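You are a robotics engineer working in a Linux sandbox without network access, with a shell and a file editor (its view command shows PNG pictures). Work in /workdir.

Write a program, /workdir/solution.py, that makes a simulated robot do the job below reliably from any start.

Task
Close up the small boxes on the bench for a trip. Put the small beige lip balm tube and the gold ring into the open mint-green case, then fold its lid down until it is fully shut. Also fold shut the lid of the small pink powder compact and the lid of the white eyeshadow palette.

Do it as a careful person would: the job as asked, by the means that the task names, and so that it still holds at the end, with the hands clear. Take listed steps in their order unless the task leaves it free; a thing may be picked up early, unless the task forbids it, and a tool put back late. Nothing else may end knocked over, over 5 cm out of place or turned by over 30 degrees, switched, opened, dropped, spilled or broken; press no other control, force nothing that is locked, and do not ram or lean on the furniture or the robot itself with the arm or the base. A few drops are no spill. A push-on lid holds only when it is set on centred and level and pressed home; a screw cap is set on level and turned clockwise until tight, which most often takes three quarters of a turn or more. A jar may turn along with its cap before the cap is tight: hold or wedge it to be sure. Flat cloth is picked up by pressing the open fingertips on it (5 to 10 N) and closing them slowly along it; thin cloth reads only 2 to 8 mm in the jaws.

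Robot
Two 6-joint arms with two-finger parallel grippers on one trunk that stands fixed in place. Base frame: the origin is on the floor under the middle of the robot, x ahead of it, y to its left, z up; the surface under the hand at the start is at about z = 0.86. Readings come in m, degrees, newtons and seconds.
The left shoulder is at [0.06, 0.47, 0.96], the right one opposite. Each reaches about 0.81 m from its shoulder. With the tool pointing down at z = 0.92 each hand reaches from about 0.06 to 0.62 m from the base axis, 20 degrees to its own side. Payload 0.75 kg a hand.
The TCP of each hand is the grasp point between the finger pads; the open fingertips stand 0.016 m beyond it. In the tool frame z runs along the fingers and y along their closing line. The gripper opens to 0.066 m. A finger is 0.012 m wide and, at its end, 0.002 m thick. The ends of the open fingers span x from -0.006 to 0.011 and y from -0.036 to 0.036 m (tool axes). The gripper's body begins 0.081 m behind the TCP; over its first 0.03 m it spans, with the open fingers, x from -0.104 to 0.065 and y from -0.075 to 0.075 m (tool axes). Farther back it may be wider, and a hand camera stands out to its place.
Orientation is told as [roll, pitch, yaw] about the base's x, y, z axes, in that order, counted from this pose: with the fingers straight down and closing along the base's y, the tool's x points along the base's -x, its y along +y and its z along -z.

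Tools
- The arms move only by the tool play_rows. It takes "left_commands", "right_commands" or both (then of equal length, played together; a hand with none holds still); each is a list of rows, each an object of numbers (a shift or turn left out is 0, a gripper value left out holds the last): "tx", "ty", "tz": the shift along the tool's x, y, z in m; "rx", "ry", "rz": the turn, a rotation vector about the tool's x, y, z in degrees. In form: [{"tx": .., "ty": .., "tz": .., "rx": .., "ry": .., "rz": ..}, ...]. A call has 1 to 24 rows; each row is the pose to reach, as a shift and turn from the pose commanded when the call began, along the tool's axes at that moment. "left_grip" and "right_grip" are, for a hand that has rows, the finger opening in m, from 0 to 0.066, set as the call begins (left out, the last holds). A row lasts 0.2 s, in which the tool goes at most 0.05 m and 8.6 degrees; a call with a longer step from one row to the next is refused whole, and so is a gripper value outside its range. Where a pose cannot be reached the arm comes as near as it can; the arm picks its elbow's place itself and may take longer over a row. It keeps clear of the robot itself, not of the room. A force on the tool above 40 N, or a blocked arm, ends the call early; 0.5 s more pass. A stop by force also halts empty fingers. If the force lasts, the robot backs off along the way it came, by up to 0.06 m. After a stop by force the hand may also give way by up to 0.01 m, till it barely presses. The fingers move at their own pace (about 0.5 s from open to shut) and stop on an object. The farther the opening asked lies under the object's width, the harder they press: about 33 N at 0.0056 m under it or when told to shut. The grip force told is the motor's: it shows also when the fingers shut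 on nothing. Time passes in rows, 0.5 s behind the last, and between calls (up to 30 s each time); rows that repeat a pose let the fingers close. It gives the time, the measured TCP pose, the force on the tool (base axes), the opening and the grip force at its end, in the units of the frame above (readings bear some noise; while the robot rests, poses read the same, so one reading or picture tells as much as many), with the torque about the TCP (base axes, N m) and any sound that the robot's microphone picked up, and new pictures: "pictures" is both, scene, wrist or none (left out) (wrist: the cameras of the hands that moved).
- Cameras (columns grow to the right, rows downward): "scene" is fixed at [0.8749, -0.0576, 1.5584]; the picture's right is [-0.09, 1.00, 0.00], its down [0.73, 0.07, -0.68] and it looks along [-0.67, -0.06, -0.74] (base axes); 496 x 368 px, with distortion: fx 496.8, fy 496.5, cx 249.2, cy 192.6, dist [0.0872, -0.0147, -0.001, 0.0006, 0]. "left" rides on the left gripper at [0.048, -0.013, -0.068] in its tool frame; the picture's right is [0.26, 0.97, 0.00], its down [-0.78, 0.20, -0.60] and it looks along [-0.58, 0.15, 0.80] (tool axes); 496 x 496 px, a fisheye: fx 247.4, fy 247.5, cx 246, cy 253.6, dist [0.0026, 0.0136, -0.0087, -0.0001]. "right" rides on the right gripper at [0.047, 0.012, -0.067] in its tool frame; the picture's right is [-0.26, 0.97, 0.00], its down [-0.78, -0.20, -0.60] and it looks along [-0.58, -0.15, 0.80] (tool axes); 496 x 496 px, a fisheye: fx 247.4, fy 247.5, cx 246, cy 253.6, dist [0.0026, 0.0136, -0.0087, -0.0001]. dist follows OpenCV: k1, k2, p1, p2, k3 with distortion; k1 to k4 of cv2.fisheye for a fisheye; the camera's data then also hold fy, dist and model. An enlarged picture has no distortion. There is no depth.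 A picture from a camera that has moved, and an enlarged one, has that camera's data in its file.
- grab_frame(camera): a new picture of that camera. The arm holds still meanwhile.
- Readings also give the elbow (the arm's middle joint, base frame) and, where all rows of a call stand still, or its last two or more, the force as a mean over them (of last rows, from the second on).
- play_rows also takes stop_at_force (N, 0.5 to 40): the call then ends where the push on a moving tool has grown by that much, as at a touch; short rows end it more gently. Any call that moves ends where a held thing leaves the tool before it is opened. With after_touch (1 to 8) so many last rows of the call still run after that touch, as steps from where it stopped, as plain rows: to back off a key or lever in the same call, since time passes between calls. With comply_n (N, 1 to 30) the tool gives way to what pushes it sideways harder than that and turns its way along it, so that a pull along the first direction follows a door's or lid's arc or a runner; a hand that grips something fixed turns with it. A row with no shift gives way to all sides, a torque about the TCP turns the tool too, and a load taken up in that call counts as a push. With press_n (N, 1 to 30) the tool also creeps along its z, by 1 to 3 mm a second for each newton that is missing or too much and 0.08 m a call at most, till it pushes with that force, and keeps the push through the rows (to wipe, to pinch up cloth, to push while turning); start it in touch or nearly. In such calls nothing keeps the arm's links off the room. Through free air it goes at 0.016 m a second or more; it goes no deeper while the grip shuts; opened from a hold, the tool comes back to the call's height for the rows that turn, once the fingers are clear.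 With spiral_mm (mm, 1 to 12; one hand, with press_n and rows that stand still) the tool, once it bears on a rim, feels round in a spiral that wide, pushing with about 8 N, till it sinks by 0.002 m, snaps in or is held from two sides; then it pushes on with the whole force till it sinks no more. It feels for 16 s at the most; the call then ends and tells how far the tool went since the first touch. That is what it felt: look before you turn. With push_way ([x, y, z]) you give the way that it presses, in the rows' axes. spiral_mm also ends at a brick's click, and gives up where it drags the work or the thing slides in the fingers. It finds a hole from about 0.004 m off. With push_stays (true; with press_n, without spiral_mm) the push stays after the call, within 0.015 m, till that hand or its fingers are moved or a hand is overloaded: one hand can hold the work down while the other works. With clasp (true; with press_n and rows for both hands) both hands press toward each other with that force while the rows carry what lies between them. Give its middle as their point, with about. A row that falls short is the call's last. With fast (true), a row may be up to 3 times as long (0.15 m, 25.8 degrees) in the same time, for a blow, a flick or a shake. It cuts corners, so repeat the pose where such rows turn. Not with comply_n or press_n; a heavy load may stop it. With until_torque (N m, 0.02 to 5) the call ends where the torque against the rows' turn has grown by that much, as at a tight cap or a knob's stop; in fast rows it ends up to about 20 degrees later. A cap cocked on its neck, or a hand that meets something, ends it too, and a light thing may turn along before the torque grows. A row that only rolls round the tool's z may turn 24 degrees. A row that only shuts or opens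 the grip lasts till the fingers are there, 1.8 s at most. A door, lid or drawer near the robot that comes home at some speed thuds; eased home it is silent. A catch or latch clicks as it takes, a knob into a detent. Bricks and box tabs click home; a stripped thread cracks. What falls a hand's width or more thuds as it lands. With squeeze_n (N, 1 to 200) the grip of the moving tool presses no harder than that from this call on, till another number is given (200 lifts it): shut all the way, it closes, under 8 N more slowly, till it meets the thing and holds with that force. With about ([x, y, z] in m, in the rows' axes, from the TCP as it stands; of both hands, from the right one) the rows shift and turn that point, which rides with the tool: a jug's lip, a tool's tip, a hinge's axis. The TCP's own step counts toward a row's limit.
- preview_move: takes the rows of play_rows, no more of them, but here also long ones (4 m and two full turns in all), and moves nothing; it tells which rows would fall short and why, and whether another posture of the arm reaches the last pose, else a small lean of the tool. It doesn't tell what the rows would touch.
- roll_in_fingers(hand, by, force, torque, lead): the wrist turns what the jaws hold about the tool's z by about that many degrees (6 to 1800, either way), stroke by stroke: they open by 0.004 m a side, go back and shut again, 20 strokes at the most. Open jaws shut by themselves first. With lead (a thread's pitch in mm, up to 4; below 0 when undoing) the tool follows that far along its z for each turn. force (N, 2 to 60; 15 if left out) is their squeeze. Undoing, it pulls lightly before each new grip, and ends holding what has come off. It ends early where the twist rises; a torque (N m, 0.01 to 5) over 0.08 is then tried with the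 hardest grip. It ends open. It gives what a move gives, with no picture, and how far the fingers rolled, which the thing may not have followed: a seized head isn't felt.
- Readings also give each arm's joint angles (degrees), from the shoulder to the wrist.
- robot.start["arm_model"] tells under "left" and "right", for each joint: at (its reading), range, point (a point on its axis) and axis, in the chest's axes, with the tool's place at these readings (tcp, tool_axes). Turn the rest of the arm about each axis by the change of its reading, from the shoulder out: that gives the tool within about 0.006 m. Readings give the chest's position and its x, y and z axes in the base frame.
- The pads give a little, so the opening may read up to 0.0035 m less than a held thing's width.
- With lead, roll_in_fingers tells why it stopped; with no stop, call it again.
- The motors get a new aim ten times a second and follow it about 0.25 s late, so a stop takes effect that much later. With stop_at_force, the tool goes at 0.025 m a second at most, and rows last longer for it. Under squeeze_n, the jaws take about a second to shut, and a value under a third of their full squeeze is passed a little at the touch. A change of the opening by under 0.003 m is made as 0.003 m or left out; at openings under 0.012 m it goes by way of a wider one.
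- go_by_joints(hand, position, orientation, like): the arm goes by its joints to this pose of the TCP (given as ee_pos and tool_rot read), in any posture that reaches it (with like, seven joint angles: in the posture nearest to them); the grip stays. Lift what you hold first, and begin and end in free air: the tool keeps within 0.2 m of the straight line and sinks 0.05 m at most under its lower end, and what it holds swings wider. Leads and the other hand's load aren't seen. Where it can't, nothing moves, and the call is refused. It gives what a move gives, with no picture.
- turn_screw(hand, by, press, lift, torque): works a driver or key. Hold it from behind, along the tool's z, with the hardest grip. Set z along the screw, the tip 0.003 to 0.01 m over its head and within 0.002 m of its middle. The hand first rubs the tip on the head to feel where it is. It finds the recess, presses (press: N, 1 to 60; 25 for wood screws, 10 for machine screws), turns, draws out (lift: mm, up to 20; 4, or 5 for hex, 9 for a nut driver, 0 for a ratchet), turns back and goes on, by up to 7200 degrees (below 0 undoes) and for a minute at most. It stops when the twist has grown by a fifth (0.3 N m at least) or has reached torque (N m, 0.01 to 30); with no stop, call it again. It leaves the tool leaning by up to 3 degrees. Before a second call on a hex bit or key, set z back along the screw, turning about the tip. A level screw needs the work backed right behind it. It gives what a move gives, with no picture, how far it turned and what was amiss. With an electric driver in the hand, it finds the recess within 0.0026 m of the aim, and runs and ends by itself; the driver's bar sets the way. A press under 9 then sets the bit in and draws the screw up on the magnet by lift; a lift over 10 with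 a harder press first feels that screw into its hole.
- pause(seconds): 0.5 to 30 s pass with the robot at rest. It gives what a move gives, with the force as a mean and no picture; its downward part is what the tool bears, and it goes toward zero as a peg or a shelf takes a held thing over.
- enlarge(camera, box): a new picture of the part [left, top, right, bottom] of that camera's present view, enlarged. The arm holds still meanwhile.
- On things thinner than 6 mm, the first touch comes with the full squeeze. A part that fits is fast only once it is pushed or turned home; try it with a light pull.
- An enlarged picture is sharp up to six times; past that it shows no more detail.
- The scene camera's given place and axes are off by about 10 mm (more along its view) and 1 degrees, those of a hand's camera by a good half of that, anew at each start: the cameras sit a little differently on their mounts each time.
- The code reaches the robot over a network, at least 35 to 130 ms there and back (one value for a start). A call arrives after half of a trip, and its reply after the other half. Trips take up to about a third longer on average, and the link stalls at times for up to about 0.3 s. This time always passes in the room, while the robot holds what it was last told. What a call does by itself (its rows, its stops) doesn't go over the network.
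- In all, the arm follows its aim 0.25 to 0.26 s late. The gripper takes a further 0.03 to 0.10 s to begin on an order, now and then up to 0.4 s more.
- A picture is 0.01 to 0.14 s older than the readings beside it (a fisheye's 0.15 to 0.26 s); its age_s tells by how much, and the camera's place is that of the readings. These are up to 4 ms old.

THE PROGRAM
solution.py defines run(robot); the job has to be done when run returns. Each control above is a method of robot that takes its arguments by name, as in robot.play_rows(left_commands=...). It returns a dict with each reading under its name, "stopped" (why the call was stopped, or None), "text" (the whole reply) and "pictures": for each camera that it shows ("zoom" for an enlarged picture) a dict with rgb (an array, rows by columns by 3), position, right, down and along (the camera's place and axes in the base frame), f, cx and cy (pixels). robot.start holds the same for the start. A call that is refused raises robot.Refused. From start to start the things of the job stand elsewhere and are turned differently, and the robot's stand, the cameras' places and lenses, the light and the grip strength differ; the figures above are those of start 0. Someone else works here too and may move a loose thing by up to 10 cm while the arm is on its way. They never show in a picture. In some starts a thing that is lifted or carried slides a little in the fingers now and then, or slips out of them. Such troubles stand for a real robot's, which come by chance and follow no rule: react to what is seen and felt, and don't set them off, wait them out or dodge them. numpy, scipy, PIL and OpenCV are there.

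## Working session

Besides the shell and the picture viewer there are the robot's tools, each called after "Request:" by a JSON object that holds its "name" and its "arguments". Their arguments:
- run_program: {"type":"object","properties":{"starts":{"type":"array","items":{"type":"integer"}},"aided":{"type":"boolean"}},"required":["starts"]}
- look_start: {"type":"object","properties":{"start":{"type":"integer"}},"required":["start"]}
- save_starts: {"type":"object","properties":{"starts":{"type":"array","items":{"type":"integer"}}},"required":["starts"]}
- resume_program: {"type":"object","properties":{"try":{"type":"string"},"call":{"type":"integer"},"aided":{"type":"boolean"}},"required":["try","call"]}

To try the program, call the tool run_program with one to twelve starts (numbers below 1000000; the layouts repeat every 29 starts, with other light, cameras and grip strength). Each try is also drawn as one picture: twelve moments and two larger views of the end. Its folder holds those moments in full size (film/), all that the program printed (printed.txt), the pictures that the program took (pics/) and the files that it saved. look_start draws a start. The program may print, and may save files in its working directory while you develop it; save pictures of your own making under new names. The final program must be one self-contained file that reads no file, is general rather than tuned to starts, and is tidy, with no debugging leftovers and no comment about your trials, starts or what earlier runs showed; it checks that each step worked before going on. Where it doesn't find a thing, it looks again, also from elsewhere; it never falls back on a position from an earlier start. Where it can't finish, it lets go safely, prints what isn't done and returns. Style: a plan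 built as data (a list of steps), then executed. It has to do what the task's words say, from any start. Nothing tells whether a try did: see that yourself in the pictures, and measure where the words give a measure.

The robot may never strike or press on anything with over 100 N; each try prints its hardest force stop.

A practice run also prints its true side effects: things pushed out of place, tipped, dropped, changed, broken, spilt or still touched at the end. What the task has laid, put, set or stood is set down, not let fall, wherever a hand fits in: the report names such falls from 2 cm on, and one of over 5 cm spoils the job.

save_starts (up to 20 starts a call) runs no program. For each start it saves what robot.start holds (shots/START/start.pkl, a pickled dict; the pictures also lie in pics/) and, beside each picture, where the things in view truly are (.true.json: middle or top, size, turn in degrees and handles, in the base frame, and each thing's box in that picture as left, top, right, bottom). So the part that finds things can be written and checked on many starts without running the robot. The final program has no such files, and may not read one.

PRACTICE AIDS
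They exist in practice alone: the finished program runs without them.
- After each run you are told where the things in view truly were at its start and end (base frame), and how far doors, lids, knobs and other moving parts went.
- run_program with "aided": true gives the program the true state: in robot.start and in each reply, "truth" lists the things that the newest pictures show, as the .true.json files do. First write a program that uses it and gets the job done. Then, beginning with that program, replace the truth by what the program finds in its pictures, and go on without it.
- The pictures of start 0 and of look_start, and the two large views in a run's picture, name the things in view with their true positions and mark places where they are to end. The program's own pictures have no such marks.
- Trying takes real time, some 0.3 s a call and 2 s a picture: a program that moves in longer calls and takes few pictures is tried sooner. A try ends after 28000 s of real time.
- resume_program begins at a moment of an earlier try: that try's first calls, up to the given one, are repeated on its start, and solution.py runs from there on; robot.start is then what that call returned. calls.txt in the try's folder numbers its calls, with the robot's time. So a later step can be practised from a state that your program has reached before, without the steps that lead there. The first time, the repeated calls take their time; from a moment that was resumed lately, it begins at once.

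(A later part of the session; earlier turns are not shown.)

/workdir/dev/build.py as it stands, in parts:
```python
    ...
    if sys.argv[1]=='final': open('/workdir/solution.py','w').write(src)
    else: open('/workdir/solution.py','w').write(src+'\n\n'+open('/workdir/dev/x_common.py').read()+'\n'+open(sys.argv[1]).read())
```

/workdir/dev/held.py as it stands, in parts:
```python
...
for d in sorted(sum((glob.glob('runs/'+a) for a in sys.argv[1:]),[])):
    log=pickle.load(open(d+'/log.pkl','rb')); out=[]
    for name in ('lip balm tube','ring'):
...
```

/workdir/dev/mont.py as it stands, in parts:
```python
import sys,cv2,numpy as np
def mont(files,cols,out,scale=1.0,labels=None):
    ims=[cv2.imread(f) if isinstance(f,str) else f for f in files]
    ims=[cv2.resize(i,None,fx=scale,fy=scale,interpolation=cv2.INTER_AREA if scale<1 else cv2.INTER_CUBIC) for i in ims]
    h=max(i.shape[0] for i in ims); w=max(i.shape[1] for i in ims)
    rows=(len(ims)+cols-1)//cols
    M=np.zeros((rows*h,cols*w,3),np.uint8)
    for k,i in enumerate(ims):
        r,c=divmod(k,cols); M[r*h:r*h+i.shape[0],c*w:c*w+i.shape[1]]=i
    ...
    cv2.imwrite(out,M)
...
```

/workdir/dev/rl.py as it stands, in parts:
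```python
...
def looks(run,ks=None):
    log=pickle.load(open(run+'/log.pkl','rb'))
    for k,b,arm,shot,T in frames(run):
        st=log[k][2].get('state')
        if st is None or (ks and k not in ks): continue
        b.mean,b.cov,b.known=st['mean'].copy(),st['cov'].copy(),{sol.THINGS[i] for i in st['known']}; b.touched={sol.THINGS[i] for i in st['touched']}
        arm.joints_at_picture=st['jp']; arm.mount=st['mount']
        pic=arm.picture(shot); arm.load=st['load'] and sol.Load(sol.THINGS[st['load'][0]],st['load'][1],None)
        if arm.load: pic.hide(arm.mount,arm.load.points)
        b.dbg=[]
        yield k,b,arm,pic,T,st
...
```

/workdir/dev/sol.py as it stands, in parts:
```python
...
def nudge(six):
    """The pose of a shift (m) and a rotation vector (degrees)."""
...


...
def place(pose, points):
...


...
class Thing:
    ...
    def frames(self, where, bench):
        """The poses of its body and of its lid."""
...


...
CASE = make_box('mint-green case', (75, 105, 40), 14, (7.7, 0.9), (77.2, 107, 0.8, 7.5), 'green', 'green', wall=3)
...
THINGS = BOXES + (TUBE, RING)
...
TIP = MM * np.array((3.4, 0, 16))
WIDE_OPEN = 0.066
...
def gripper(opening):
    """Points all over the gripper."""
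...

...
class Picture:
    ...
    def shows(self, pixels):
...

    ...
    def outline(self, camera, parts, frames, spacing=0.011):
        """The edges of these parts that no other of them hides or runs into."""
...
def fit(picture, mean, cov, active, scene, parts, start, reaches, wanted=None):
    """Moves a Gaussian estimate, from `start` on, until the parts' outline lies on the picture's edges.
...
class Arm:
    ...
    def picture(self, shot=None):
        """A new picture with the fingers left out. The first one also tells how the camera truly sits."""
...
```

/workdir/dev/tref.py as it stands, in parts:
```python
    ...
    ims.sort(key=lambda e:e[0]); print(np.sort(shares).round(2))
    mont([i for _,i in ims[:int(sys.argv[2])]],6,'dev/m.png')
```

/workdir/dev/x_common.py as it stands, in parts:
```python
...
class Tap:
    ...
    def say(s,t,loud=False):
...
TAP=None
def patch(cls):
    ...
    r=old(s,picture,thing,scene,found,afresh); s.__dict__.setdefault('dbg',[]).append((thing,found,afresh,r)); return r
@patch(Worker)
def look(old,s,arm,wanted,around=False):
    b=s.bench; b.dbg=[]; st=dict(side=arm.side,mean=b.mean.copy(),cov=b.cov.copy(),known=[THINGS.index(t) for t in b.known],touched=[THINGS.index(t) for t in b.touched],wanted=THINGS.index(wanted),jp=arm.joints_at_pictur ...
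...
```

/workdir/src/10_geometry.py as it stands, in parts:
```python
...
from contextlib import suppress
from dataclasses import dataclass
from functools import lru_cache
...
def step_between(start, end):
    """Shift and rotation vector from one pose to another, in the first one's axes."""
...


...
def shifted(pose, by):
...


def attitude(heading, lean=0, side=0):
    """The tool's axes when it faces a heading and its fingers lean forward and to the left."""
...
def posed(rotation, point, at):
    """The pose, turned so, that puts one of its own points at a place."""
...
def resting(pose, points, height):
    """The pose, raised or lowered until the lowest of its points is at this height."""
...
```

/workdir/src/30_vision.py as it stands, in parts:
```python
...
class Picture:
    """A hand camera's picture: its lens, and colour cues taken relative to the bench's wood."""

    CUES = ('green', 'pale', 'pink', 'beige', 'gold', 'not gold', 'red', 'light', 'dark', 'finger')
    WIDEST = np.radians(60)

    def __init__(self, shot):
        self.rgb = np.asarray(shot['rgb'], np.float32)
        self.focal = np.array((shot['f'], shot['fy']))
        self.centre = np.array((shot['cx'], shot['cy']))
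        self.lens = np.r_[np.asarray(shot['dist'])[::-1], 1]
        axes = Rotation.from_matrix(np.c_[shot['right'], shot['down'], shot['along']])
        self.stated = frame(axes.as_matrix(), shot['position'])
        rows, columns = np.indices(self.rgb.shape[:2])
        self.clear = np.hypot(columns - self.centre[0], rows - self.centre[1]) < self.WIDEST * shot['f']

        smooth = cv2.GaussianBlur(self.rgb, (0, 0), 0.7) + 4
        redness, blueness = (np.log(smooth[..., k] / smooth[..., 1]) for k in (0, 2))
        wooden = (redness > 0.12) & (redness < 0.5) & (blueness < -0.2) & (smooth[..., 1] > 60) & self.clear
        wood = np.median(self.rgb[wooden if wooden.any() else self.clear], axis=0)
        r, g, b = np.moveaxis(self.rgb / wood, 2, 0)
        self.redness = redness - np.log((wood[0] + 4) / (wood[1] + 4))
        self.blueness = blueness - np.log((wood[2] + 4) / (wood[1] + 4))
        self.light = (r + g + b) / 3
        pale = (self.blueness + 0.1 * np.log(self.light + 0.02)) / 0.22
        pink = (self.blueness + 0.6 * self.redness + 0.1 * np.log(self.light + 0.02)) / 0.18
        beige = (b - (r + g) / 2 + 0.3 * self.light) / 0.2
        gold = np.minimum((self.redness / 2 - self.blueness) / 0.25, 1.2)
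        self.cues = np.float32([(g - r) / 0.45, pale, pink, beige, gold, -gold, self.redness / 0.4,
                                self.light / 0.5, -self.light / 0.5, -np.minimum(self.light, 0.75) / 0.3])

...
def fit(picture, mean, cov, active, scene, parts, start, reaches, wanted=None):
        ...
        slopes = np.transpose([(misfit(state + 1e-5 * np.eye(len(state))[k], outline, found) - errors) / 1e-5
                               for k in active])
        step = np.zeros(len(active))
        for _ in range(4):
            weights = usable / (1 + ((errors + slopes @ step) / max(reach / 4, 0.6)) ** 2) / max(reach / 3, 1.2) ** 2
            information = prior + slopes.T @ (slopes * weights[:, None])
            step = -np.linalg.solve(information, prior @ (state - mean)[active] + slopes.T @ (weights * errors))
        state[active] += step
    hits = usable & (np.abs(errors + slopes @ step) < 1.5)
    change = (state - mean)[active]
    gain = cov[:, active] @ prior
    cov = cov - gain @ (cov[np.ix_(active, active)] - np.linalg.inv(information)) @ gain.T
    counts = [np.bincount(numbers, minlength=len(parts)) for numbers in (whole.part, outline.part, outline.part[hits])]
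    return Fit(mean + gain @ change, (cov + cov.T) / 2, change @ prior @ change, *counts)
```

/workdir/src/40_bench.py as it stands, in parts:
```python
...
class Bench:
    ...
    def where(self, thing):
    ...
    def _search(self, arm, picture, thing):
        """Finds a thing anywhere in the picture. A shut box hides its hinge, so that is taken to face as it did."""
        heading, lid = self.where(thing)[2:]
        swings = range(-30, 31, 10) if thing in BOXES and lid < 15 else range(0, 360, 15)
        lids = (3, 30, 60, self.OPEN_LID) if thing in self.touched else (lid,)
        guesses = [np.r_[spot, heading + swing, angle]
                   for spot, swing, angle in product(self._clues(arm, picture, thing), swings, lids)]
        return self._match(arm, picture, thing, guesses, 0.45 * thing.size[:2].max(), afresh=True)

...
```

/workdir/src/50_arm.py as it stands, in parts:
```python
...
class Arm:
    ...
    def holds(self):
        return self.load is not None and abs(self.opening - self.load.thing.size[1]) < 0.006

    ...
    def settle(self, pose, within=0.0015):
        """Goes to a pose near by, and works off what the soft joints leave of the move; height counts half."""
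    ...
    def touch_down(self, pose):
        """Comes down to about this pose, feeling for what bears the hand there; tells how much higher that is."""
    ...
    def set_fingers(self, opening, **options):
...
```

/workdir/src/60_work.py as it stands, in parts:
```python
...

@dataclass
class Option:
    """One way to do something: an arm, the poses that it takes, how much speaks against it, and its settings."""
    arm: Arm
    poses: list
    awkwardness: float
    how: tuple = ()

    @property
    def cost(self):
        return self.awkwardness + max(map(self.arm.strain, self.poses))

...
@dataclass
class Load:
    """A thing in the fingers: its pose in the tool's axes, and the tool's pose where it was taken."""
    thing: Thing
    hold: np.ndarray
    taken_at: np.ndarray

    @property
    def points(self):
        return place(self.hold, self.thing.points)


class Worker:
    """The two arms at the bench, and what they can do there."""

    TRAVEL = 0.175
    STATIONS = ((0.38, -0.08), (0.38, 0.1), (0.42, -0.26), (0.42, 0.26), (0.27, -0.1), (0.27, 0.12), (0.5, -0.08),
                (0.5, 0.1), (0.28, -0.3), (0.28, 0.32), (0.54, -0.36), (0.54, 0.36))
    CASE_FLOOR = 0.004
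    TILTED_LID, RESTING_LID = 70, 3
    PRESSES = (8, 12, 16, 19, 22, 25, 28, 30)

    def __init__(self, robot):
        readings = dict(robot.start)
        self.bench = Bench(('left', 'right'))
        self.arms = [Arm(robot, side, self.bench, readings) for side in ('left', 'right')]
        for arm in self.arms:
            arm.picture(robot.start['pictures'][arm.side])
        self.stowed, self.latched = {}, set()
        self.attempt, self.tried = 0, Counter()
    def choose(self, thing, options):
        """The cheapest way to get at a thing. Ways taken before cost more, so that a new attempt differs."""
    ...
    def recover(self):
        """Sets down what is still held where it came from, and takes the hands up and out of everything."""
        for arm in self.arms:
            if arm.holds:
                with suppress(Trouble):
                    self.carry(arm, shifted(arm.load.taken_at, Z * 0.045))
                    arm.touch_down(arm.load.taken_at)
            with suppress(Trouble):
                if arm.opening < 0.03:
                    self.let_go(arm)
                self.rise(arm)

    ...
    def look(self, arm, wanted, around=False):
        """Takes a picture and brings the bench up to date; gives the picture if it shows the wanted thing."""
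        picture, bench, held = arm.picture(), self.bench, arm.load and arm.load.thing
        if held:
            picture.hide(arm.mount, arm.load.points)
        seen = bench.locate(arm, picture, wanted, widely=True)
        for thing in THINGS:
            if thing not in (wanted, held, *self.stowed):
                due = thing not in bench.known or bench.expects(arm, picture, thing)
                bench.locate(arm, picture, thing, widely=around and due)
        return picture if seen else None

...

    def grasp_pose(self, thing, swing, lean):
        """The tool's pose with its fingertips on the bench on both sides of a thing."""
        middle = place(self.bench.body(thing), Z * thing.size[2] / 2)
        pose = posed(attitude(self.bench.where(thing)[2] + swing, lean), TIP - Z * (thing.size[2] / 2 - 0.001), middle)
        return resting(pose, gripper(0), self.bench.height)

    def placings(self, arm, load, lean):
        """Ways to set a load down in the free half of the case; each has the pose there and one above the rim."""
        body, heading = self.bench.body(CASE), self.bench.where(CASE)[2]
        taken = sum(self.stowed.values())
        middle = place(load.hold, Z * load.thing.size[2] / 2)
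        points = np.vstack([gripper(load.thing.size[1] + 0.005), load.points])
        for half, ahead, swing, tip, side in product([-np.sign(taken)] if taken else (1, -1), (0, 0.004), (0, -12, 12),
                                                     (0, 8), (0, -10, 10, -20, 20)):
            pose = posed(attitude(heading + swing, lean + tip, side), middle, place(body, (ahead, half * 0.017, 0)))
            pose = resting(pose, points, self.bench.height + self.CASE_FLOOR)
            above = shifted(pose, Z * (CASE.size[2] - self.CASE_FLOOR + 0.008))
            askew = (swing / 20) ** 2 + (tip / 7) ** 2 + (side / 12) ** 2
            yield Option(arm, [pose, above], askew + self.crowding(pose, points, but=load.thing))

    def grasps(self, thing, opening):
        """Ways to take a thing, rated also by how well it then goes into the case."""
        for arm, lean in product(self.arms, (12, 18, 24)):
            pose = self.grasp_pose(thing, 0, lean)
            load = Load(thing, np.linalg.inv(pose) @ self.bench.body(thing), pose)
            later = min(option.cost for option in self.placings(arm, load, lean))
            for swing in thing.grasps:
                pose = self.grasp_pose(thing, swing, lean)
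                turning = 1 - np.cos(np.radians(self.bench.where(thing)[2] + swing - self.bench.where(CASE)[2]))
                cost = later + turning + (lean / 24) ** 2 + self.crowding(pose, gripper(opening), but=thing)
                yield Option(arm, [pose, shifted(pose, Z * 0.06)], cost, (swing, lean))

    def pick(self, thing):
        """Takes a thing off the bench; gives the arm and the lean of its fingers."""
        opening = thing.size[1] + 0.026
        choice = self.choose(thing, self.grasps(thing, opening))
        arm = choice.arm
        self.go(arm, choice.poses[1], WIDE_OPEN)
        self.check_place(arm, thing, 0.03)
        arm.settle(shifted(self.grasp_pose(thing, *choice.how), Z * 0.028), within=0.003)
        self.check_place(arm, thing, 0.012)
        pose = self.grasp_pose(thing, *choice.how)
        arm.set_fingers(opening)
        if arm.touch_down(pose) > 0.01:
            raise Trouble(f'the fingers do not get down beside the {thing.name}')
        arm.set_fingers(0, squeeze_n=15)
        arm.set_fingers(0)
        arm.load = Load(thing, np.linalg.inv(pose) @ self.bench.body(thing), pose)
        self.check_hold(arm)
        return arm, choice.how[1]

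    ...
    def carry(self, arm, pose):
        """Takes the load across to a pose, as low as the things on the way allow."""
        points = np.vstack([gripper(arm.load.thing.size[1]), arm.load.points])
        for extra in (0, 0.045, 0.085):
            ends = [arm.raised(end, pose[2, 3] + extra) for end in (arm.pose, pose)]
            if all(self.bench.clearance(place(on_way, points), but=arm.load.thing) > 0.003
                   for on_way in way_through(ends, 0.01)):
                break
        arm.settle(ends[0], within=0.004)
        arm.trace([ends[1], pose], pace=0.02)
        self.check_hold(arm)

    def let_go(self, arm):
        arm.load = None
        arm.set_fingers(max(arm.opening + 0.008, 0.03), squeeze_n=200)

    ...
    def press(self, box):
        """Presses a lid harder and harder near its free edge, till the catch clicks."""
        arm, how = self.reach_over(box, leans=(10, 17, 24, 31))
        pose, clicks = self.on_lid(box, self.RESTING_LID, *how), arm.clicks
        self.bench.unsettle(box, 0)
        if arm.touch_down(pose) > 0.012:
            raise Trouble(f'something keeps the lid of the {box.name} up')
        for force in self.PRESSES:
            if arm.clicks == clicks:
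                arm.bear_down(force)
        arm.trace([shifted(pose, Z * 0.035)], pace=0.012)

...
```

```bash
cd /workdir && cat > dev/loadfit.py <<'EOF'
"""pictures with a load: expected outline (red) and fitted (green/blue)"""
import sys,glob; sys.path.insert(0,'dev')
from tref import *
from mont import mont
from dataclasses import replace
ims=[]; which=int(sys.argv[1])
for d in sorted(sum((glob.glob('runs/'+a) for a in sys.argv[2:]),[])):
    log=pickle.load(open(d+'/log.pkl','rb'))
    for k,b,arm,shot,T in frames(d):
        st=log[k][2].get('state')
        if not st or not st['load'] or st['load'][0]!=which: continue
        th=sol.THINGS[which]; hold=st['load'][1]; arm.mount=st['mount']; pic=arm.picture(shot)
        pic.cues[3]=-pic.cues[0]
        parts=[replace(p,cue='beige' if p.solid else 'green',shaded_end=0) for p in th.parts]
        def scene(s): P=sol.nudge(s)@hold; return arm.mount,(P,P)
        cov=np.diag([0.005,0.0007,0.003,2,8,2])**2
        f=sol.fit(pic,np.zeros(6),cov,np.arange(6),scene,parts,np.zeros(6),(24,16,10,6,4,3,3))
        im=np.uint8(pic.rgb[...,::-1]).copy()
        for s,c in ((np.zeros(6),(0,0,255)),(f.mean,(255,0,0))):
            cam,fr=scene(s); ol=pic.outline(cam,parts,fr,0.025)
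            for p in ol.pixels[pic.shows(ol.pixels)]: cv2.circle(im,tuple(np.int32(p)),1,c,-1)
        im=im[120:350,150:340].copy(); dm=sol.place(scene(f.mean)[1][0],sol.Z*th.size[2]/2)-sol.place(hold,sol.Z*th.size[2]/2)
        for j,t in enumerate((f'{d[6:8]}/{d[14:]} {f.share:.2f} n{f.seen.sum():.0f}',f'{(dm*1000).round().astype(int)} {f.mean[4]:.0f}')):
            cv2.putText(im,t,(2,12+14*j),0,0.45,(0,0,0),3); cv2.putText(im,t,(2,12+14*j),0,0.45,(0,255,255),1)
        ims.append(im)
mont(ims,9,'dev/m.png')
EOF
python3 dev/loadfit.py 3 '01[89]*' '02[012]*'
```

```text
(no output)
```

View /workdir/dev/m.png

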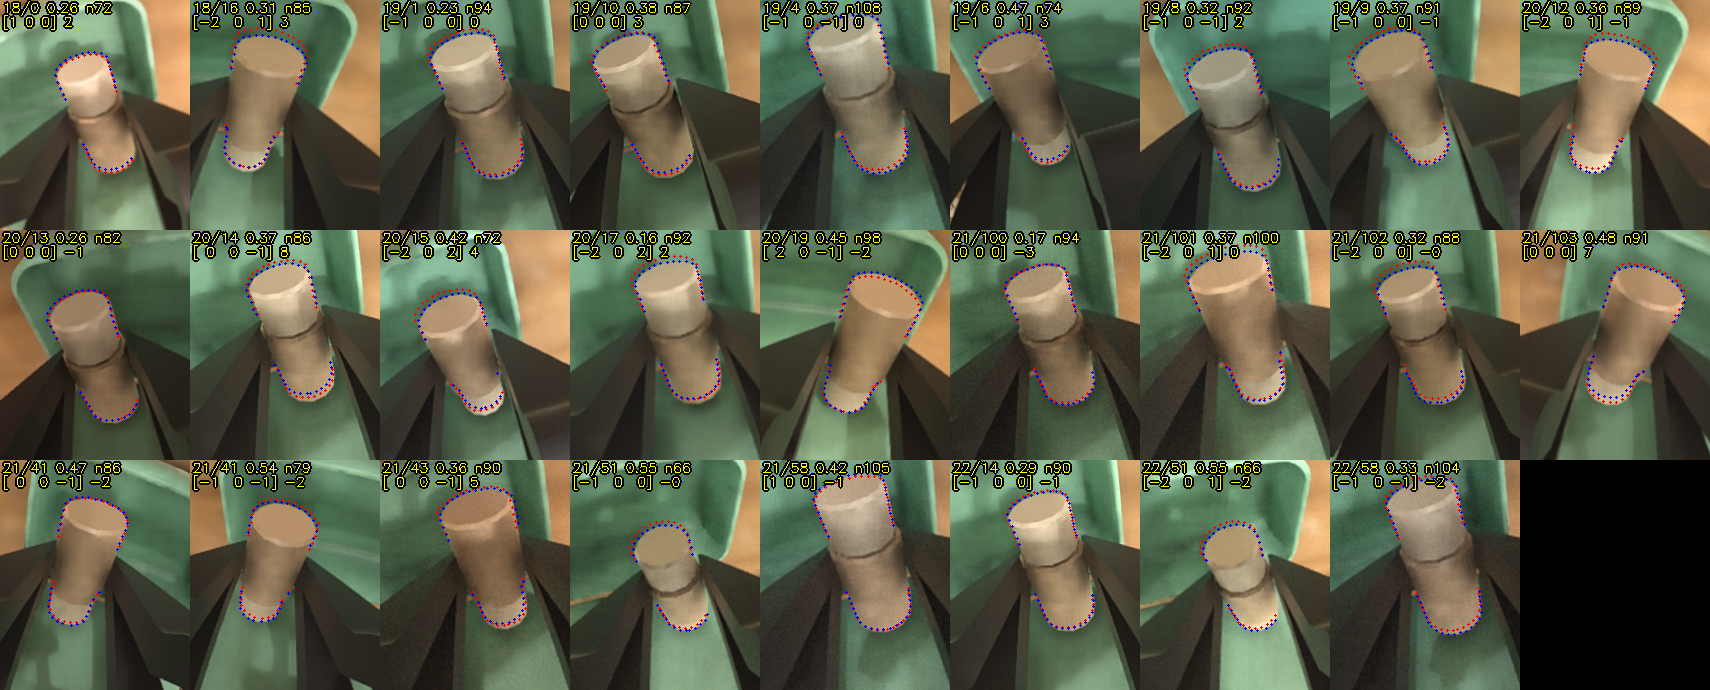

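```bash
cd /workdir && python3 - <<'EOF'
def sub(p,*pairs):
    s=open(p).read()
    for a,b in pairs:
        assert s.count(a)==1,(p,a,s.count(a)); s=s.replace(a,b)
    open(p,'w').write(s)
sub('src/10_geometry.py',("from dataclasses import dataclass","from dataclasses import dataclass, replace"))
sub('src/30_vision.py',
 ("CUES = ('green', 'pale',","CUES = ('green', 'not green', 'pale',"),
 ("self.cues = np.float32([(g - r) / 0.45, pale, pink, beige, gold, -gold, self.redness / 0.4,","green = (g - r) / 0.45\n        self.cues = np.float32([green, -green, pale, pink, beige, gold, -gold, self.redness / 0.4,"),
 ("np.abs(errors + slopes @ step) < 1.5)","np.abs(errors + slopes @ step) < reach / 2)"))
sub('src/40_bench.py',("(3, 30, 60, self.OPEN_LID)","(3, 35, 70, self.OPEN_LID)"))
sub('src/50_arm.py',("abs(self.opening - self.load.thing.size[1]) < 0.006","abs(self.opening - self.load.width) < 0.006"))
sub('src/60_work.py',
 ('''@dataclass
class Load:
    """A thing in the fingers: its pose in the tool's axes, and the tool's pose where it was taken."""
    thing: Thing
    hold: np.ndarray
    taken_at: np.ndarray

    @property
    def points(self):
        return place(self.hold, self.thing.points)
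''','''class Load:
    """A thing in the fingers: the tool's pose where it is taken, and its own pose in the tool's axes."""

    SLIDE_SPREAD = np.array((0.005, 0.0007, 0.003, 2, 8, 2))

    def __init__(self, thing, body, taken_at):
        self.thing, self.taken_at, self.hold = thing, taken_at, np.linalg.inv(taken_at) @ body
        self.width = round(np.ptp(self.points[:, 1]), 3)
        self.approach_opening = min(self.width + 0.026, WIDE_OPEN)

    @property
    def points(self):
        return place(self.hold, self.thing.points)

    def measure(self, picture, mount):
        """Takes in how far it has slid in the fingers, by its outline against the case's green."""
        parts = [replace(part, cue='not green' if part.solid else 'green', shaded_end=0) for part in self.thing.parts]

        def scene(slide):
            return mount, (nudge(slide) @ self.hold,) * 2

        fits = [fit(picture, np.zeros(6), np.diag(self.SLIDE_SPREAD ** 2), np.arange(6), scene, parts,
                    np.array((along, 0, 0, 0, swing, 0)), (24, 16, 10, 6, 6))
                for along, swing in product((0, -0.008, 0.008), (0, -15, 15))]
        best = max(fits, key=lambda found: found.evidence - found.surprise)
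        if best.share > 0.55:
            self.hold = scene(best.mean)[1][0]
'''),
 ('''                if arm.opening < 0.03:
''','''                if arm.load or arm.opening < 0.03:
'''),
 ('''        if held:
            picture.hide''','''        if held:
            arm.load.measure(picture, arm.mount)
            picture.hide'''),
 ('''    def grasp_pose(self, thing, swing, lean):
        """The tool's pose with its fingertips on the bench on both sides of a thing."""
        middle = place(self.bench.body(thing), Z * thing.size[2] / 2)
        pose = posed(attitude(self.bench.where(thing)[2] + swing, lean), TIP - Z * (thing.size[2] / 2 - 0.001), middle)
        return resting(pose, gripper(0), self.bench.height)
''','''    def grasp(self, thing, swing, lean):
        """The load that a thing is when it is taken with the fingertips on the bench."""
        body, level = self.bench.body(thing), Z * thing.size[2] / 2
        pose = posed(attitude(self.bench.where(thing)[2] + swing, lean), TIP - level + Z * 0.001, place(body, level))
        return Load(thing, body, resting(pose, gripper(0), self.bench.height))
'''),
 ('''        points = np.vstack([gripper(load.thing.size[1] + 0.005), load.points])
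        for half, ahead, swing, tip, side in product([-np.sign(taken)] if taken else (1, -1), (0, 0.004), (0, -12, 12),
                                                     (0, 8), (0, -10, 10, -20, 20)):
''','''        points = np.vstack([gripper(load.width + 0.005), load.points])
        halves = [-np.sign(taken)] if taken else [0] if load.width > 0.04 else [1, -1]
        for half, ahead, swing, tip, side in product(halves, (0, 0.004), (0, -12, 12), (0, 8), (0, -10, 10, -20, 20)):
'''),
 ('''    def grasps(self, thing, opening):
        """Ways to take a thing, rated also by how well it then goes into the case."""
        for arm, lean in product(self.arms, (12, 18, 24)):
            pose = self.grasp_pose(thing, 0, lean)
            load = Load(thing, np.linalg.inv(pose) @ self.bench.body(thing), pose)
            later = min(option.cost for option in self.placings(arm, load, lean))
            for swing in thing.grasps:
                pose = self.grasp_pose(thing, swing, lean)
                turning = 1 - np.cos(np.radians(self.bench.where(thing)[2] + swing - self.bench.where(CASE)[2]))
                cost = later + turning + (lean / 24) ** 2 + self.crowding(pose, gripper(opening), but=thing)
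                yield Option(arm, [pose, shifted(pose, Z * 0.06)], cost, (swing, lean))
''','''    def grasps(self, thing):
        """Ways to take a thing, end to end if need be, rated also by how well it then goes into the case."""
        for arm, lean, crosswise in product(self.arms, (12, 18, 24), (0, 90)):
            later = min(option.cost for option in self.placings(arm, self.grasp(thing, crosswise, lean), lean))
            for swing in crosswise + np.array(thing.grasps):
                load = self.grasp(thing, swing, lean)
                turning = 1 - np.cos(np.radians(self.bench.where(thing)[2] + swing - self.bench.where(CASE)[2]))
                crowding = self.crowding(load.taken_at, gripper(load.approach_opening), but=thing)
                cost = later + turning + (lean / 24) ** 2 + crosswise / 15 + crowding
                yield Option(arm, [load.taken_at, shifted(load.taken_at, Z * 0.06)], cost, (swing, lean))
'''),
 ('''        opening = thing.size[1] + 0.026
        choice = self.choose(thing, self.grasps(thing, opening))''','''        choice = self.choose(thing, self.grasps(thing))'''),
 ("arm.settle(shifted(self.grasp_pose(thing, *choice.how), Z * 0.028), within=0.003)","arm.settle(shifted(self.grasp(thing, *choice.how).taken_at, Z * 0.028), within=0.003)"),
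 ('''        pose = self.grasp_pose(thing, *choice.how)
        arm.set_fingers(opening)
        if arm.touch_down(pose) > 0.01:''','''        load = self.grasp(thing, *choice.how)
        arm.set_fingers(load.approach_opening)
        if arm.touch_down(load.taken_at) > 0.01:'''),
 ("        arm.load = Load(thing, np.linalg.inv(pose) @ self.bench.body(thing), pose)\n","        arm.load = load\n"),
 ("gripper(arm.load.thing.size[1]), arm.load.points","gripper(arm.load.width), arm.load.points"),
 ("arm.set_fingers(max(arm.opening + 0.008, 0.03), squeeze_n=200)","arm.set_fingers(np.clip(arm.opening + 0.008, 0.03, WIDE_OPEN), squeeze_n=200)"),
 ("if arm.touch_down(pose) > 0.012:","if arm.touch_down(pose) > 0.015:"))
sub('dev/x_common.py',("@patch(Worker)\ndef recover",'''@patch(Load)
def measure(old,s,picture,mount):
    h=s.hold; old(s,picture,mount); m=Z*s.thing.size[2]/2
    TAP.say(f'  slid {((place(s.hold,m)-place(h,m))*1000).round()} {np.linalg.norm(step_between(h,s.hold)[3:]):.0f}deg' if s.hold is not h else '  slid ? (not measured)')
@patch(Worker)
def recover'''))
sub('dev/rl.py',("arm.load=st['load'] and sol.Load(sol.THINGS[st['load'][0]],st['load'][1],None)","arm.load=st['load'] and sol.Load(sol.THINGS[st['load'][0]],st['load'][1],np.eye(4))"))
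EOF
python3 dev/build.py; cat > dev/loadtest.py <<'EOF'
"""does Load.measure undo a made-up slide?"""
import sys,glob; sys.path.insert(0,'dev')
from tr import *
rng=np.random.default_rng(0); res={3:[],4:[]}; t0=time.time()
for d in sorted(sum((glob.glob('runs/'+a) for a in sys.argv[1:]),[])):
    log=pickle.load(open(d+'/log.pkl','rb'))
    for k,b,arm,shot,T in frames(d):
        st=log[k][2].get('state')
        if not st or not st['load']: continue
        i,hold=st['load']; th=sol.THINGS[i]; arm.mount=st['mount']; pic=arm.picture(shot); m=sol.Z*th.size[2]/2
        for scale in (0,1):
            sl=scale*np.array([rng.uniform(-.011,.011)*(1 if i==3 else .5),0,rng.uniform(-.003,.003),0,rng.uniform(-20,20),0])
            L=sol.Load(th,sol.nudge(sl)@hold,np.eye(4)); h=L.hold; L.measure(pic,arm.mount)
            res[i].append((scale,L.hold is not h,*(1000*(sol.place(L.hold,m)-sol.place(hold,m)))[[0,2]],np.linalg.norm(sol.step_between(hold,L.hold)[3:])))
for i,r in res.items():
    r=np.array(r)
    for s in (0,1):
        q=r[r[:,0]==s]; g=q[q[:,1]>0]; print(i,s,len(q),'measured',len(g),'abs err x,z,deg p50/p90/max',np.percentile(abs(g[:,2:]),[50,90,100],axis=0).T.round(1).tolist() if len(g) else '')
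print(time.time()-t0)
EOF
python3 dev/loadtest.py '01[89]*' '02[012]*'
```

```text
Traceback (most recent call last):
  File "/workdir/dev/loadtest.py", line 13, in <module>
    L=sol.Load(th,sol.nudge(sl)@hold,np.eye(4)); h=L.hold; L.measure(pic,arm.mount)
                                                           ~~~~~~~~~^^^^^^^^^^^^^^^
  File "/workdir/dev/sol.py", line 887, in measure
    fits = [fit(picture, np.zeros(6), np.diag(self.SLIDE_SPREAD ** 2), np.arange(6), scene, parts,
            ~~~^^^^^^^^^^^^^^^^^^^^^^^^^^^^^^^^^^^^^^^^^^^^^^^^^^^^^^^^^^^^^^^^^^^^^^^^^^^^^^^^^^^
  File "/workdir/dev/sol.py", line 440, in fit
    state[active] += step
numpy._core._exceptions._UFuncOutputCastingError: Cannot cast ufunc 'add' output from dtype('float64') to dtype('int64') with casting rule 'same_kind'
```

```bash
cd /workdir; wc -l src/*.py; cat src/60_work.py
```

```text
    5 src/00_head.py
  136 src/10_geometry.py
  107 src/20_things.py
  199 src/30_vision.py
  190 src/40_bench.py
  205 src/50_arm.py
  350 src/60_work.py
   48 src/70_plan.py
 1240 total

# ---------------------------------------------------------------- the work

@dataclass
class Option:
    """One way to do something: an arm, the poses that it takes, how much speaks against it, and its settings."""
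    arm: Arm
    poses: list
    awkwardness: float
    how: tuple = ()

    @property
    def cost(self):
        return self.awkwardness + max(map(self.arm.strain, self.poses))


def cheapest(options):
    for option in sorted(options, key=lambda option: option.cost):
        if option.cost < 100 and all(option.arm.solve(pose)[1] for pose in option.poses):
            return option
    raise OutOfReach('no hand can get there')


class Load:
    """A thing in the fingers: the tool's pose where it is taken, and its own pose in the tool's axes."""

    SLIDE_SPREAD = np.array((0.005, 0.0007, 0.003, 2, 8, 2))

    def __init__(self, thing, body, taken_at):
        self.thing, self.taken_at, self.hold = thing, taken_at, np.linalg.inv(taken_at) @ body
        self.width = round(np.ptp(self.points[:, 1]), 3)
        self.approach_opening = min(self.width + 0.026, WIDE_OPEN)

    @property
    def points(self):
        return place(self.hold, self.thing.points)

    def measure(self, picture, mount):
        """Takes in how far it has slid in the fingers, by its outline against the case's green."""
        parts = [replace(part, cue='not green' if part.solid else 'green', shaded_end=0) for part in self.thing.parts]

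        def scene(slide):
            return mount, (nudge(slide) @ self.hold,) * 2

        fits = [fit(picture, np.zeros(6), np.diag(self.SLIDE_SPREAD ** 2), np.arange(6), scene, parts,
                    np.array((along, 0, 0, 0, swing, 0)), (24, 16, 10, 6, 6))
                for along, swing in product((0, -0.008, 0.008), (0, -15, 15))]
        best = max(fits, key=lambda found: found.evidence - found.surprise)
        if best.share > 0.55:
            self.hold = scene(best.mean)[1][0]


class Worker:
    """The two arms at the bench, and what they can do there."""

    TRAVEL = 0.175
    STATIONS = ((0.38, -0.08), (0.38, 0.1), (0.42, -0.26), (0.42, 0.26), (0.27, -0.1), (0.27, 0.12), (0.5, -0.08),
                (0.5, 0.1), (0.28, -0.3), (0.28, 0.32), (0.54, -0.36), (0.54, 0.36))
    CASE_FLOOR = 0.004
    TILTED_LID, RESTING_LID = 70, 3
    PRESSES = (8, 12, 16, 19, 22, 25, 28, 30)

    def __init__(self, robot):
        readings = dict(robot.start)
        self.bench = Bench(('left', 'right'))
        self.arms = [Arm(robot, side, self.bench, readings) for side in ('left', 'right')]
        for arm in self.arms:
            arm.picture(robot.start['pictures'][arm.side])
        self.stowed, self.latched = {}, set()
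        self.attempt, self.tried = 0, Counter()

    def choose(self, thing, options):
        """The cheapest way to get at a thing. Ways taken before cost more, so that a new attempt differs."""
        options = list(options)
        for option in options:
            option.awkwardness += self.tried[thing, option.arm, option.how]
        choice = cheapest(options)
        self.tried[thing, choice.arm, choice.how] += 1
        return choice

    # getting about

    def crowding(self, pose, points, but):
        """A cost for how near these points of a hand in this pose come to the things on the bench."""
        clearance = self.bench.clearance(place(pose, points), but)
        return (max(0.008 - clearance, 0) / 0.003) ** 2 + 100 * (clearance < -0.003)

    def rise(self, arm):
        floor = self.bench.height + self.TRAVEL
        if arm.pose[2, 3] < floor - 0.01:
            arm.trace([arm.raised(arm.pose, floor)])
        return floor

    def park(self, arm):
        pose = frame(attitude(0), (arm.shoulder[0] + 0.22, 0.9 * arm.shoulder[1], self.bench.height + 0.24))
        if np.linalg.norm(arm.pose[:3, 3] - pose[:3, 3]) > 0.05:
            arm.swing(pose, self.rise(arm), WIDE_OPEN)

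    def go(self, arm, pose, grip):
        """Takes a hand over everything on the bench and down to a pose, once the other hand has made way."""
        self.park(next(other for other in self.arms if other is not arm))
        floor = self.rise(arm)
        arm.swing(arm.raised(pose, floor), floor, grip)
        arm.trace([pose])

    def recover(self):
        """Sets down what is still held where it came from, and takes the hands up and out of everything."""
        for arm in self.arms:
            if arm.holds:
                with suppress(Trouble):
                    self.carry(arm, shifted(arm.load.taken_at, Z * 0.045))
                    arm.touch_down(arm.load.taken_at)
            with suppress(Trouble):
                if arm.load or arm.opening < 0.03:
                    self.let_go(arm)
                self.rise(arm)

    # looking

    def view(self, spot, distance, heading):
        """Holds a camera toward a spot on the bench, from about this heading."""
        options = []
        for arm, swing, lean in product(self.arms, range(-60, 61, 15), (12, 20, 28, 36)):
            target = arm.mount[:3, 3] + distance * turn(Y, -10) @ Z
            pose = posed(attitude(heading + swing, lean), target, np.r_[spot, self.bench.height + 0.015])
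            options.append(Option(arm, [pose], (swing / 30) ** 2 + (lean / 25) ** 2))
        choice = cheapest(options)
        self.go(choice.arm, choice.poses[0], WIDE_OPEN)
        return choice.arm

    def look(self, arm, wanted, around=False):
        """Takes a picture and brings the bench up to date; gives the picture if it shows the wanted thing."""
        picture, bench, held = arm.picture(), self.bench, arm.load and arm.load.thing
        if held:
            arm.load.measure(picture, arm.mount)
            picture.hide(arm.mount, arm.load.points)
        seen = bench.locate(arm, picture, wanted, widely=True)
        for thing in THINGS:
            if thing not in (wanted, held, *self.stowed):
                due = thing not in bench.known or bench.expects(arm, picture, thing)
                bench.locate(arm, picture, thing, widely=around and due)
        return picture if seen else None

    def find(self, thing):
        """Looks at a thing from near by, and over the whole bench if it isn't there; gives arm and picture."""
        heading, stations = (0, 35, -35)[self.attempt % 3], self.STATIONS
        if thing in self.bench.known:
            last = self.bench.where(thing)[:2].copy()
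            stations = [None, last, *sorted(stations, key=lambda spot: np.linalg.norm(spot - last))]
        for spot in stations:
            with suppress(OutOfReach):
                if spot is None or self.look(self.view(spot, 0.27, heading), thing, around=True):
                    arm = self.view(self.bench.where(thing)[:2], 0.21, heading)
                    picture = self.look(arm, thing, around=True)
                    if picture:
                        return arm, picture
        raise Trouble(f'the {thing.name} is not to be seen')

    def check_place(self, arm, thing, leeway):
        """A last look at a thing that the hand is close to."""
        before = self.bench.where(thing).copy()
        if not self.look(arm, thing) or not alike(self.bench.where(thing), before, leeway):
            raise Trouble(f'the {thing.name} is not where it was')

    # putting things into the case

    def grasp(self, thing, swing, lean):
        """The load that a thing is when it is taken with the fingertips on the bench."""
        body, level = self.bench.body(thing), Z * thing.size[2] / 2
        pose = posed(attitude(self.bench.where(thing)[2] + swing, lean), TIP - level + Z * 0.001, place(body, level))
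        return Load(thing, body, resting(pose, gripper(0), self.bench.height))

    def placings(self, arm, load, lean):
        """Ways to set a load down in the free half of the case; each has the pose there and one above the rim."""
        body, heading = self.bench.body(CASE), self.bench.where(CASE)[2]
        taken = sum(self.stowed.values())
        middle = place(load.hold, Z * load.thing.size[2] / 2)
        points = np.vstack([gripper(load.width + 0.005), load.points])
        halves = [-np.sign(taken)] if taken else [0] if load.width > 0.04 else [1, -1]
        for half, ahead, swing, tip, side in product(halves, (0, 0.004), (0, -12, 12), (0, 8), (0, -10, 10, -20, 20)):
            pose = posed(attitude(heading + swing, lean + tip, side), middle, place(body, (ahead, half * 0.017, 0)))
            pose = resting(pose, points, self.bench.height + self.CASE_FLOOR)
            above = shifted(pose, Z * (CASE.size[2] - self.CASE_FLOOR + 0.008))
            askew = (swing / 20) ** 2 + (tip / 7) ** 2 + (side / 12) ** 2
            yield Option(arm, [pose, above], askew + self.crowding(pose, points, but=load.thing))

    def grasps(self, thing):
        """Ways to take a thing, end to end if need be, rated also by how well it then goes into the case."""
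        for arm, lean, crosswise in product(self.arms, (12, 18, 24), (0, 90)):
            later = min(option.cost for option in self.placings(arm, self.grasp(thing, crosswise, lean), lean))
            for swing in crosswise + np.array(thing.grasps):
                load = self.grasp(thing, swing, lean)
                turning = 1 - np.cos(np.radians(self.bench.where(thing)[2] + swing - self.bench.where(CASE)[2]))
                crowding = self.crowding(load.taken_at, gripper(load.approach_opening), but=thing)
                cost = later + turning + (lean / 24) ** 2 + crosswise / 15 + crowding
                yield Option(arm, [load.taken_at, shifted(load.taken_at, Z * 0.06)], cost, (swing, lean))

    def pick(self, thing):
        """Takes a thing off the bench; gives the arm and the lean of its fingers."""
        choice = self.choose(thing, self.grasps(thing))
        arm = choice.arm
        self.go(arm, choice.poses[1], WIDE_OPEN)
        self.check_place(arm, thing, 0.03)
        arm.settle(shifted(self.grasp(thing, *choice.how).taken_at, Z * 0.028), within=0.003)
        self.check_place(arm, thing, 0.012)
        load = self.grasp(thing, *choice.how)
        arm.set_fingers(load.approach_opening)
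        if arm.touch_down(load.taken_at) > 0.01:
            raise Trouble(f'the fingers do not get down beside the {thing.name}')
        arm.set_fingers(0, squeeze_n=15)
        arm.set_fingers(0)
        arm.load = load
        self.check_hold(arm)
        return arm, choice.how[1]

    def check_hold(self, arm):
        if not arm.holds:
            raise Trouble(f'the fingers do not hold the {arm.load.thing.name}')

    def carry(self, arm, pose):
        """Takes the load across to a pose, as low as the things on the way allow."""
        points = np.vstack([gripper(arm.load.width), arm.load.points])
        for extra in (0, 0.045, 0.085):
            ends = [arm.raised(end, pose[2, 3] + extra) for end in (arm.pose, pose)]
            if all(self.bench.clearance(place(on_way, points), but=arm.load.thing) > 0.003
                   for on_way in way_through(ends, 0.01)):
                break
        arm.settle(ends[0], within=0.004)
        arm.trace([ends[1], pose], pace=0.02)
        self.check_hold(arm)

    def let_go(self, arm):
        arm.load = None
        arm.set_fingers(np.clip(arm.opening + 0.008, 0.03, WIDE_OPEN), squeeze_n=200)

    def stow(self, thing):
        self.find(thing)
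        arm, lean = self.pick(thing)
        self.carry(arm, cheapest(self.placings(arm, arm.load, lean)).poses[1])
        self.check_place(arm, CASE, 0.02)
        pose, above = cheapest(self.placings(arm, arm.load, lean)).poses
        arm.settle(above)
        arm.settle(shifted(pose, Z * 0.026), within=0.002)
        arm.touch_down(pose)
        if place(arm.pose, arm.load.points)[:, 2].max() > self.bench.height + CASE.size[2]:
            raise Trouble(f'the {thing.name} does not go into the case')
        self.let_go(arm)
        self.bench.known.discard(thing)
        arm.trace([shifted(pose, Z * 0.015), above], pace=0.012)

    def is_stowed(self, thing):
        self.stowed = self.bench.contents(*self.find(CASE))
        self.bench.known -= set(self.stowed)
        return thing in self.stowed

    # shutting lids

    def astride(self, box, angle, heading, lean, short=0.0):
        """The pose, facing along the hinge, in which the fingers reach down both faces of a lid, or `short` of it."""
        lid = self.bench.body(box) @ frame(turn(Y, angle), box.pivot)
        rotation = attitude(self.bench.where(box)[2] + heading, lean, np.sign(heading) * (angle - 95))
        along = -np.sign(heading) * (box.size[1] / 2 - 0.03)
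        return posed(rotation, TIP + Z * short, place(lid, (0.02 - box.size[0], along, box.lid_top / 2)))

    def tilt(self, box):
        """Leads a lid past the upright between the fingers. Pushed from behind, a light box would slide instead.

        Far out, the fingers open wider and meet the lid ahead of where it stands, which saves some reach.
        """
        options = []
        for arm, ahead, *how in product(self.arms, (0, 12), (90, -90), (10, 20, 30, 40, 50, 60)):
            poses = [self.astride(box, angle, *how, short)
                     for angle, short in product((self.bench.where(box)[3] - ahead, self.TILTED_LID), (0.06, 0))]
            crowding = max(self.crowding(pose, gripper(WIDE_OPEN), but=box) for pose in poses)
            options.append(Option(arm, poses, ahead / 5 + (how[1] / 20) ** 2 + crowding, (ahead, *how)))
        choice = self.choose(box, options)
        arm, (ahead, *how) = choice.arm, choice.how
        self.go(arm, choice.poses[0], WIDE_OPEN)
        self.check_place(arm, box, 0.02)
        angle = self.bench.where(box)[3] - ahead
        arm.set_fingers(0.06 if ahead else 0.03)
        arm.settle(self.astride(box, angle, *how, short=0.04), within=0.003)
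        self.bench.unsettle(box, self.TILTED_LID)
        arm.settle(self.astride(box, angle, *how), within=0.002)
        arm.set_fingers(box.lid_top + 0.001)
        arm.trace([self.astride(box, angle, *how) for angle in np.linspace(angle, self.TILTED_LID, 7)[1:]], 0.007)
        arm.set_fingers(0.03)
        arm.trace([self.astride(box, self.TILTED_LID, *how, short=0.06)], pace=0.012)

    def on_lid(self, box, angle, heading, lean):
        """The pose in which the shut fingers just touch a lid at its free edge."""
        lid = self.bench.body(box) @ frame(turn(Y, angle), box.pivot)
        rotation = attitude(self.bench.where(box)[2] + heading, lean)
        pose = posed(rotation, TIP, place(lid, (0.012 - box.size[0], 0, box.lid_top)))
        points = place(np.linalg.inv(lid) @ pose, gripper(0))
        over_lid = (points[:, 0] > -box.size[0] - 0.003) & (np.abs(points[:, 1]) < box.size[1] / 2)
        return shifted(pose, lid[:3, 2] * (box.lid_top - points[over_lid, 2].min()))

    def reach_over(self, box, leans):
        """Brings shut fingers over a lid, the earlier leans preferred; gives the arm, its heading and its lean."""
        options = []
        for arm, *how in product(self.arms, range(-60, 61, 15), leans):
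            poses = [shifted(self.on_lid(box, self.bench.where(box)[3], *how), Z * 0.035), self.on_lid(box, 0, *how)]
            crowding = max(self.crowding(pose, gripper(0), but=box) for pose in poses)
            options.append(Option(arm, poses, (how[0] / 35) ** 2 + leans.index(how[1]) / 2 + crowding, tuple(how)))
        choice = self.choose(box, options)
        self.go(choice.arm, choice.poses[0], 0)
        self.check_place(choice.arm, box, 0.02)
        return choice.arm, choice.how

    def fold(self, box):
        """Leads a lid down till it rests on the catch. Flat fingers push on its edge from above, so the box stays."""
        arm, how = self.reach_over(box, leans=(42, 48, 36, 30))
        poses = [self.on_lid(box, angle, *how) for angle in np.linspace(self.bench.where(box)[3], self.RESTING_LID, 15)]
        self.bench.unsettle(box, self.RESTING_LID)
        arm.settle(shifted(poses[0], Z * 0.012), within=0.002)
        for first in (0, 5, 10):
            arm.trace(poses[first:first + 5], pace=0.007)
        arm.trace([shifted(arm.pose, Z * 0.035)], pace=0.012)

    def press(self, box):
        """Presses a lid harder and harder near its free edge, till the catch clicks."""
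        arm, how = self.reach_over(box, leans=(10, 17, 24, 31))
        pose, clicks = self.on_lid(box, self.RESTING_LID, *how), arm.clicks
        self.bench.unsettle(box, 0)
        if arm.touch_down(pose) > 0.015:
            raise Trouble(f'something keeps the lid of the {box.name} up')
        for force in self.PRESSES:
            if arm.clicks == clicks:
                arm.bear_down(force)
        arm.trace([shifted(pose, Z * 0.035)], pace=0.012)

    def shut(self, box):
        if self.bench.where(box)[3] > self.TILTED_LID + 12:
            with suppress(OutOfReach):
                self.tilt(box)
        clicks = [arm.clicks for arm in self.arms]
        try:
            if self.bench.where(box)[3] > self.RESTING_LID + 7:
                self.fold(box)
            if clicks == [arm.clicks for arm in self.arms]:
                self.press(box)
        finally:
            if clicks != [arm.clicks for arm in self.arms]:
                self.latched.add(box)

    def is_shut(self, box):
        """Whether its catch was heard and its lid is seen to be down."""
        self.find(box)
        return box in self.latched and self.bench.where(box)[3] < self.RESTING_LID + 1
```

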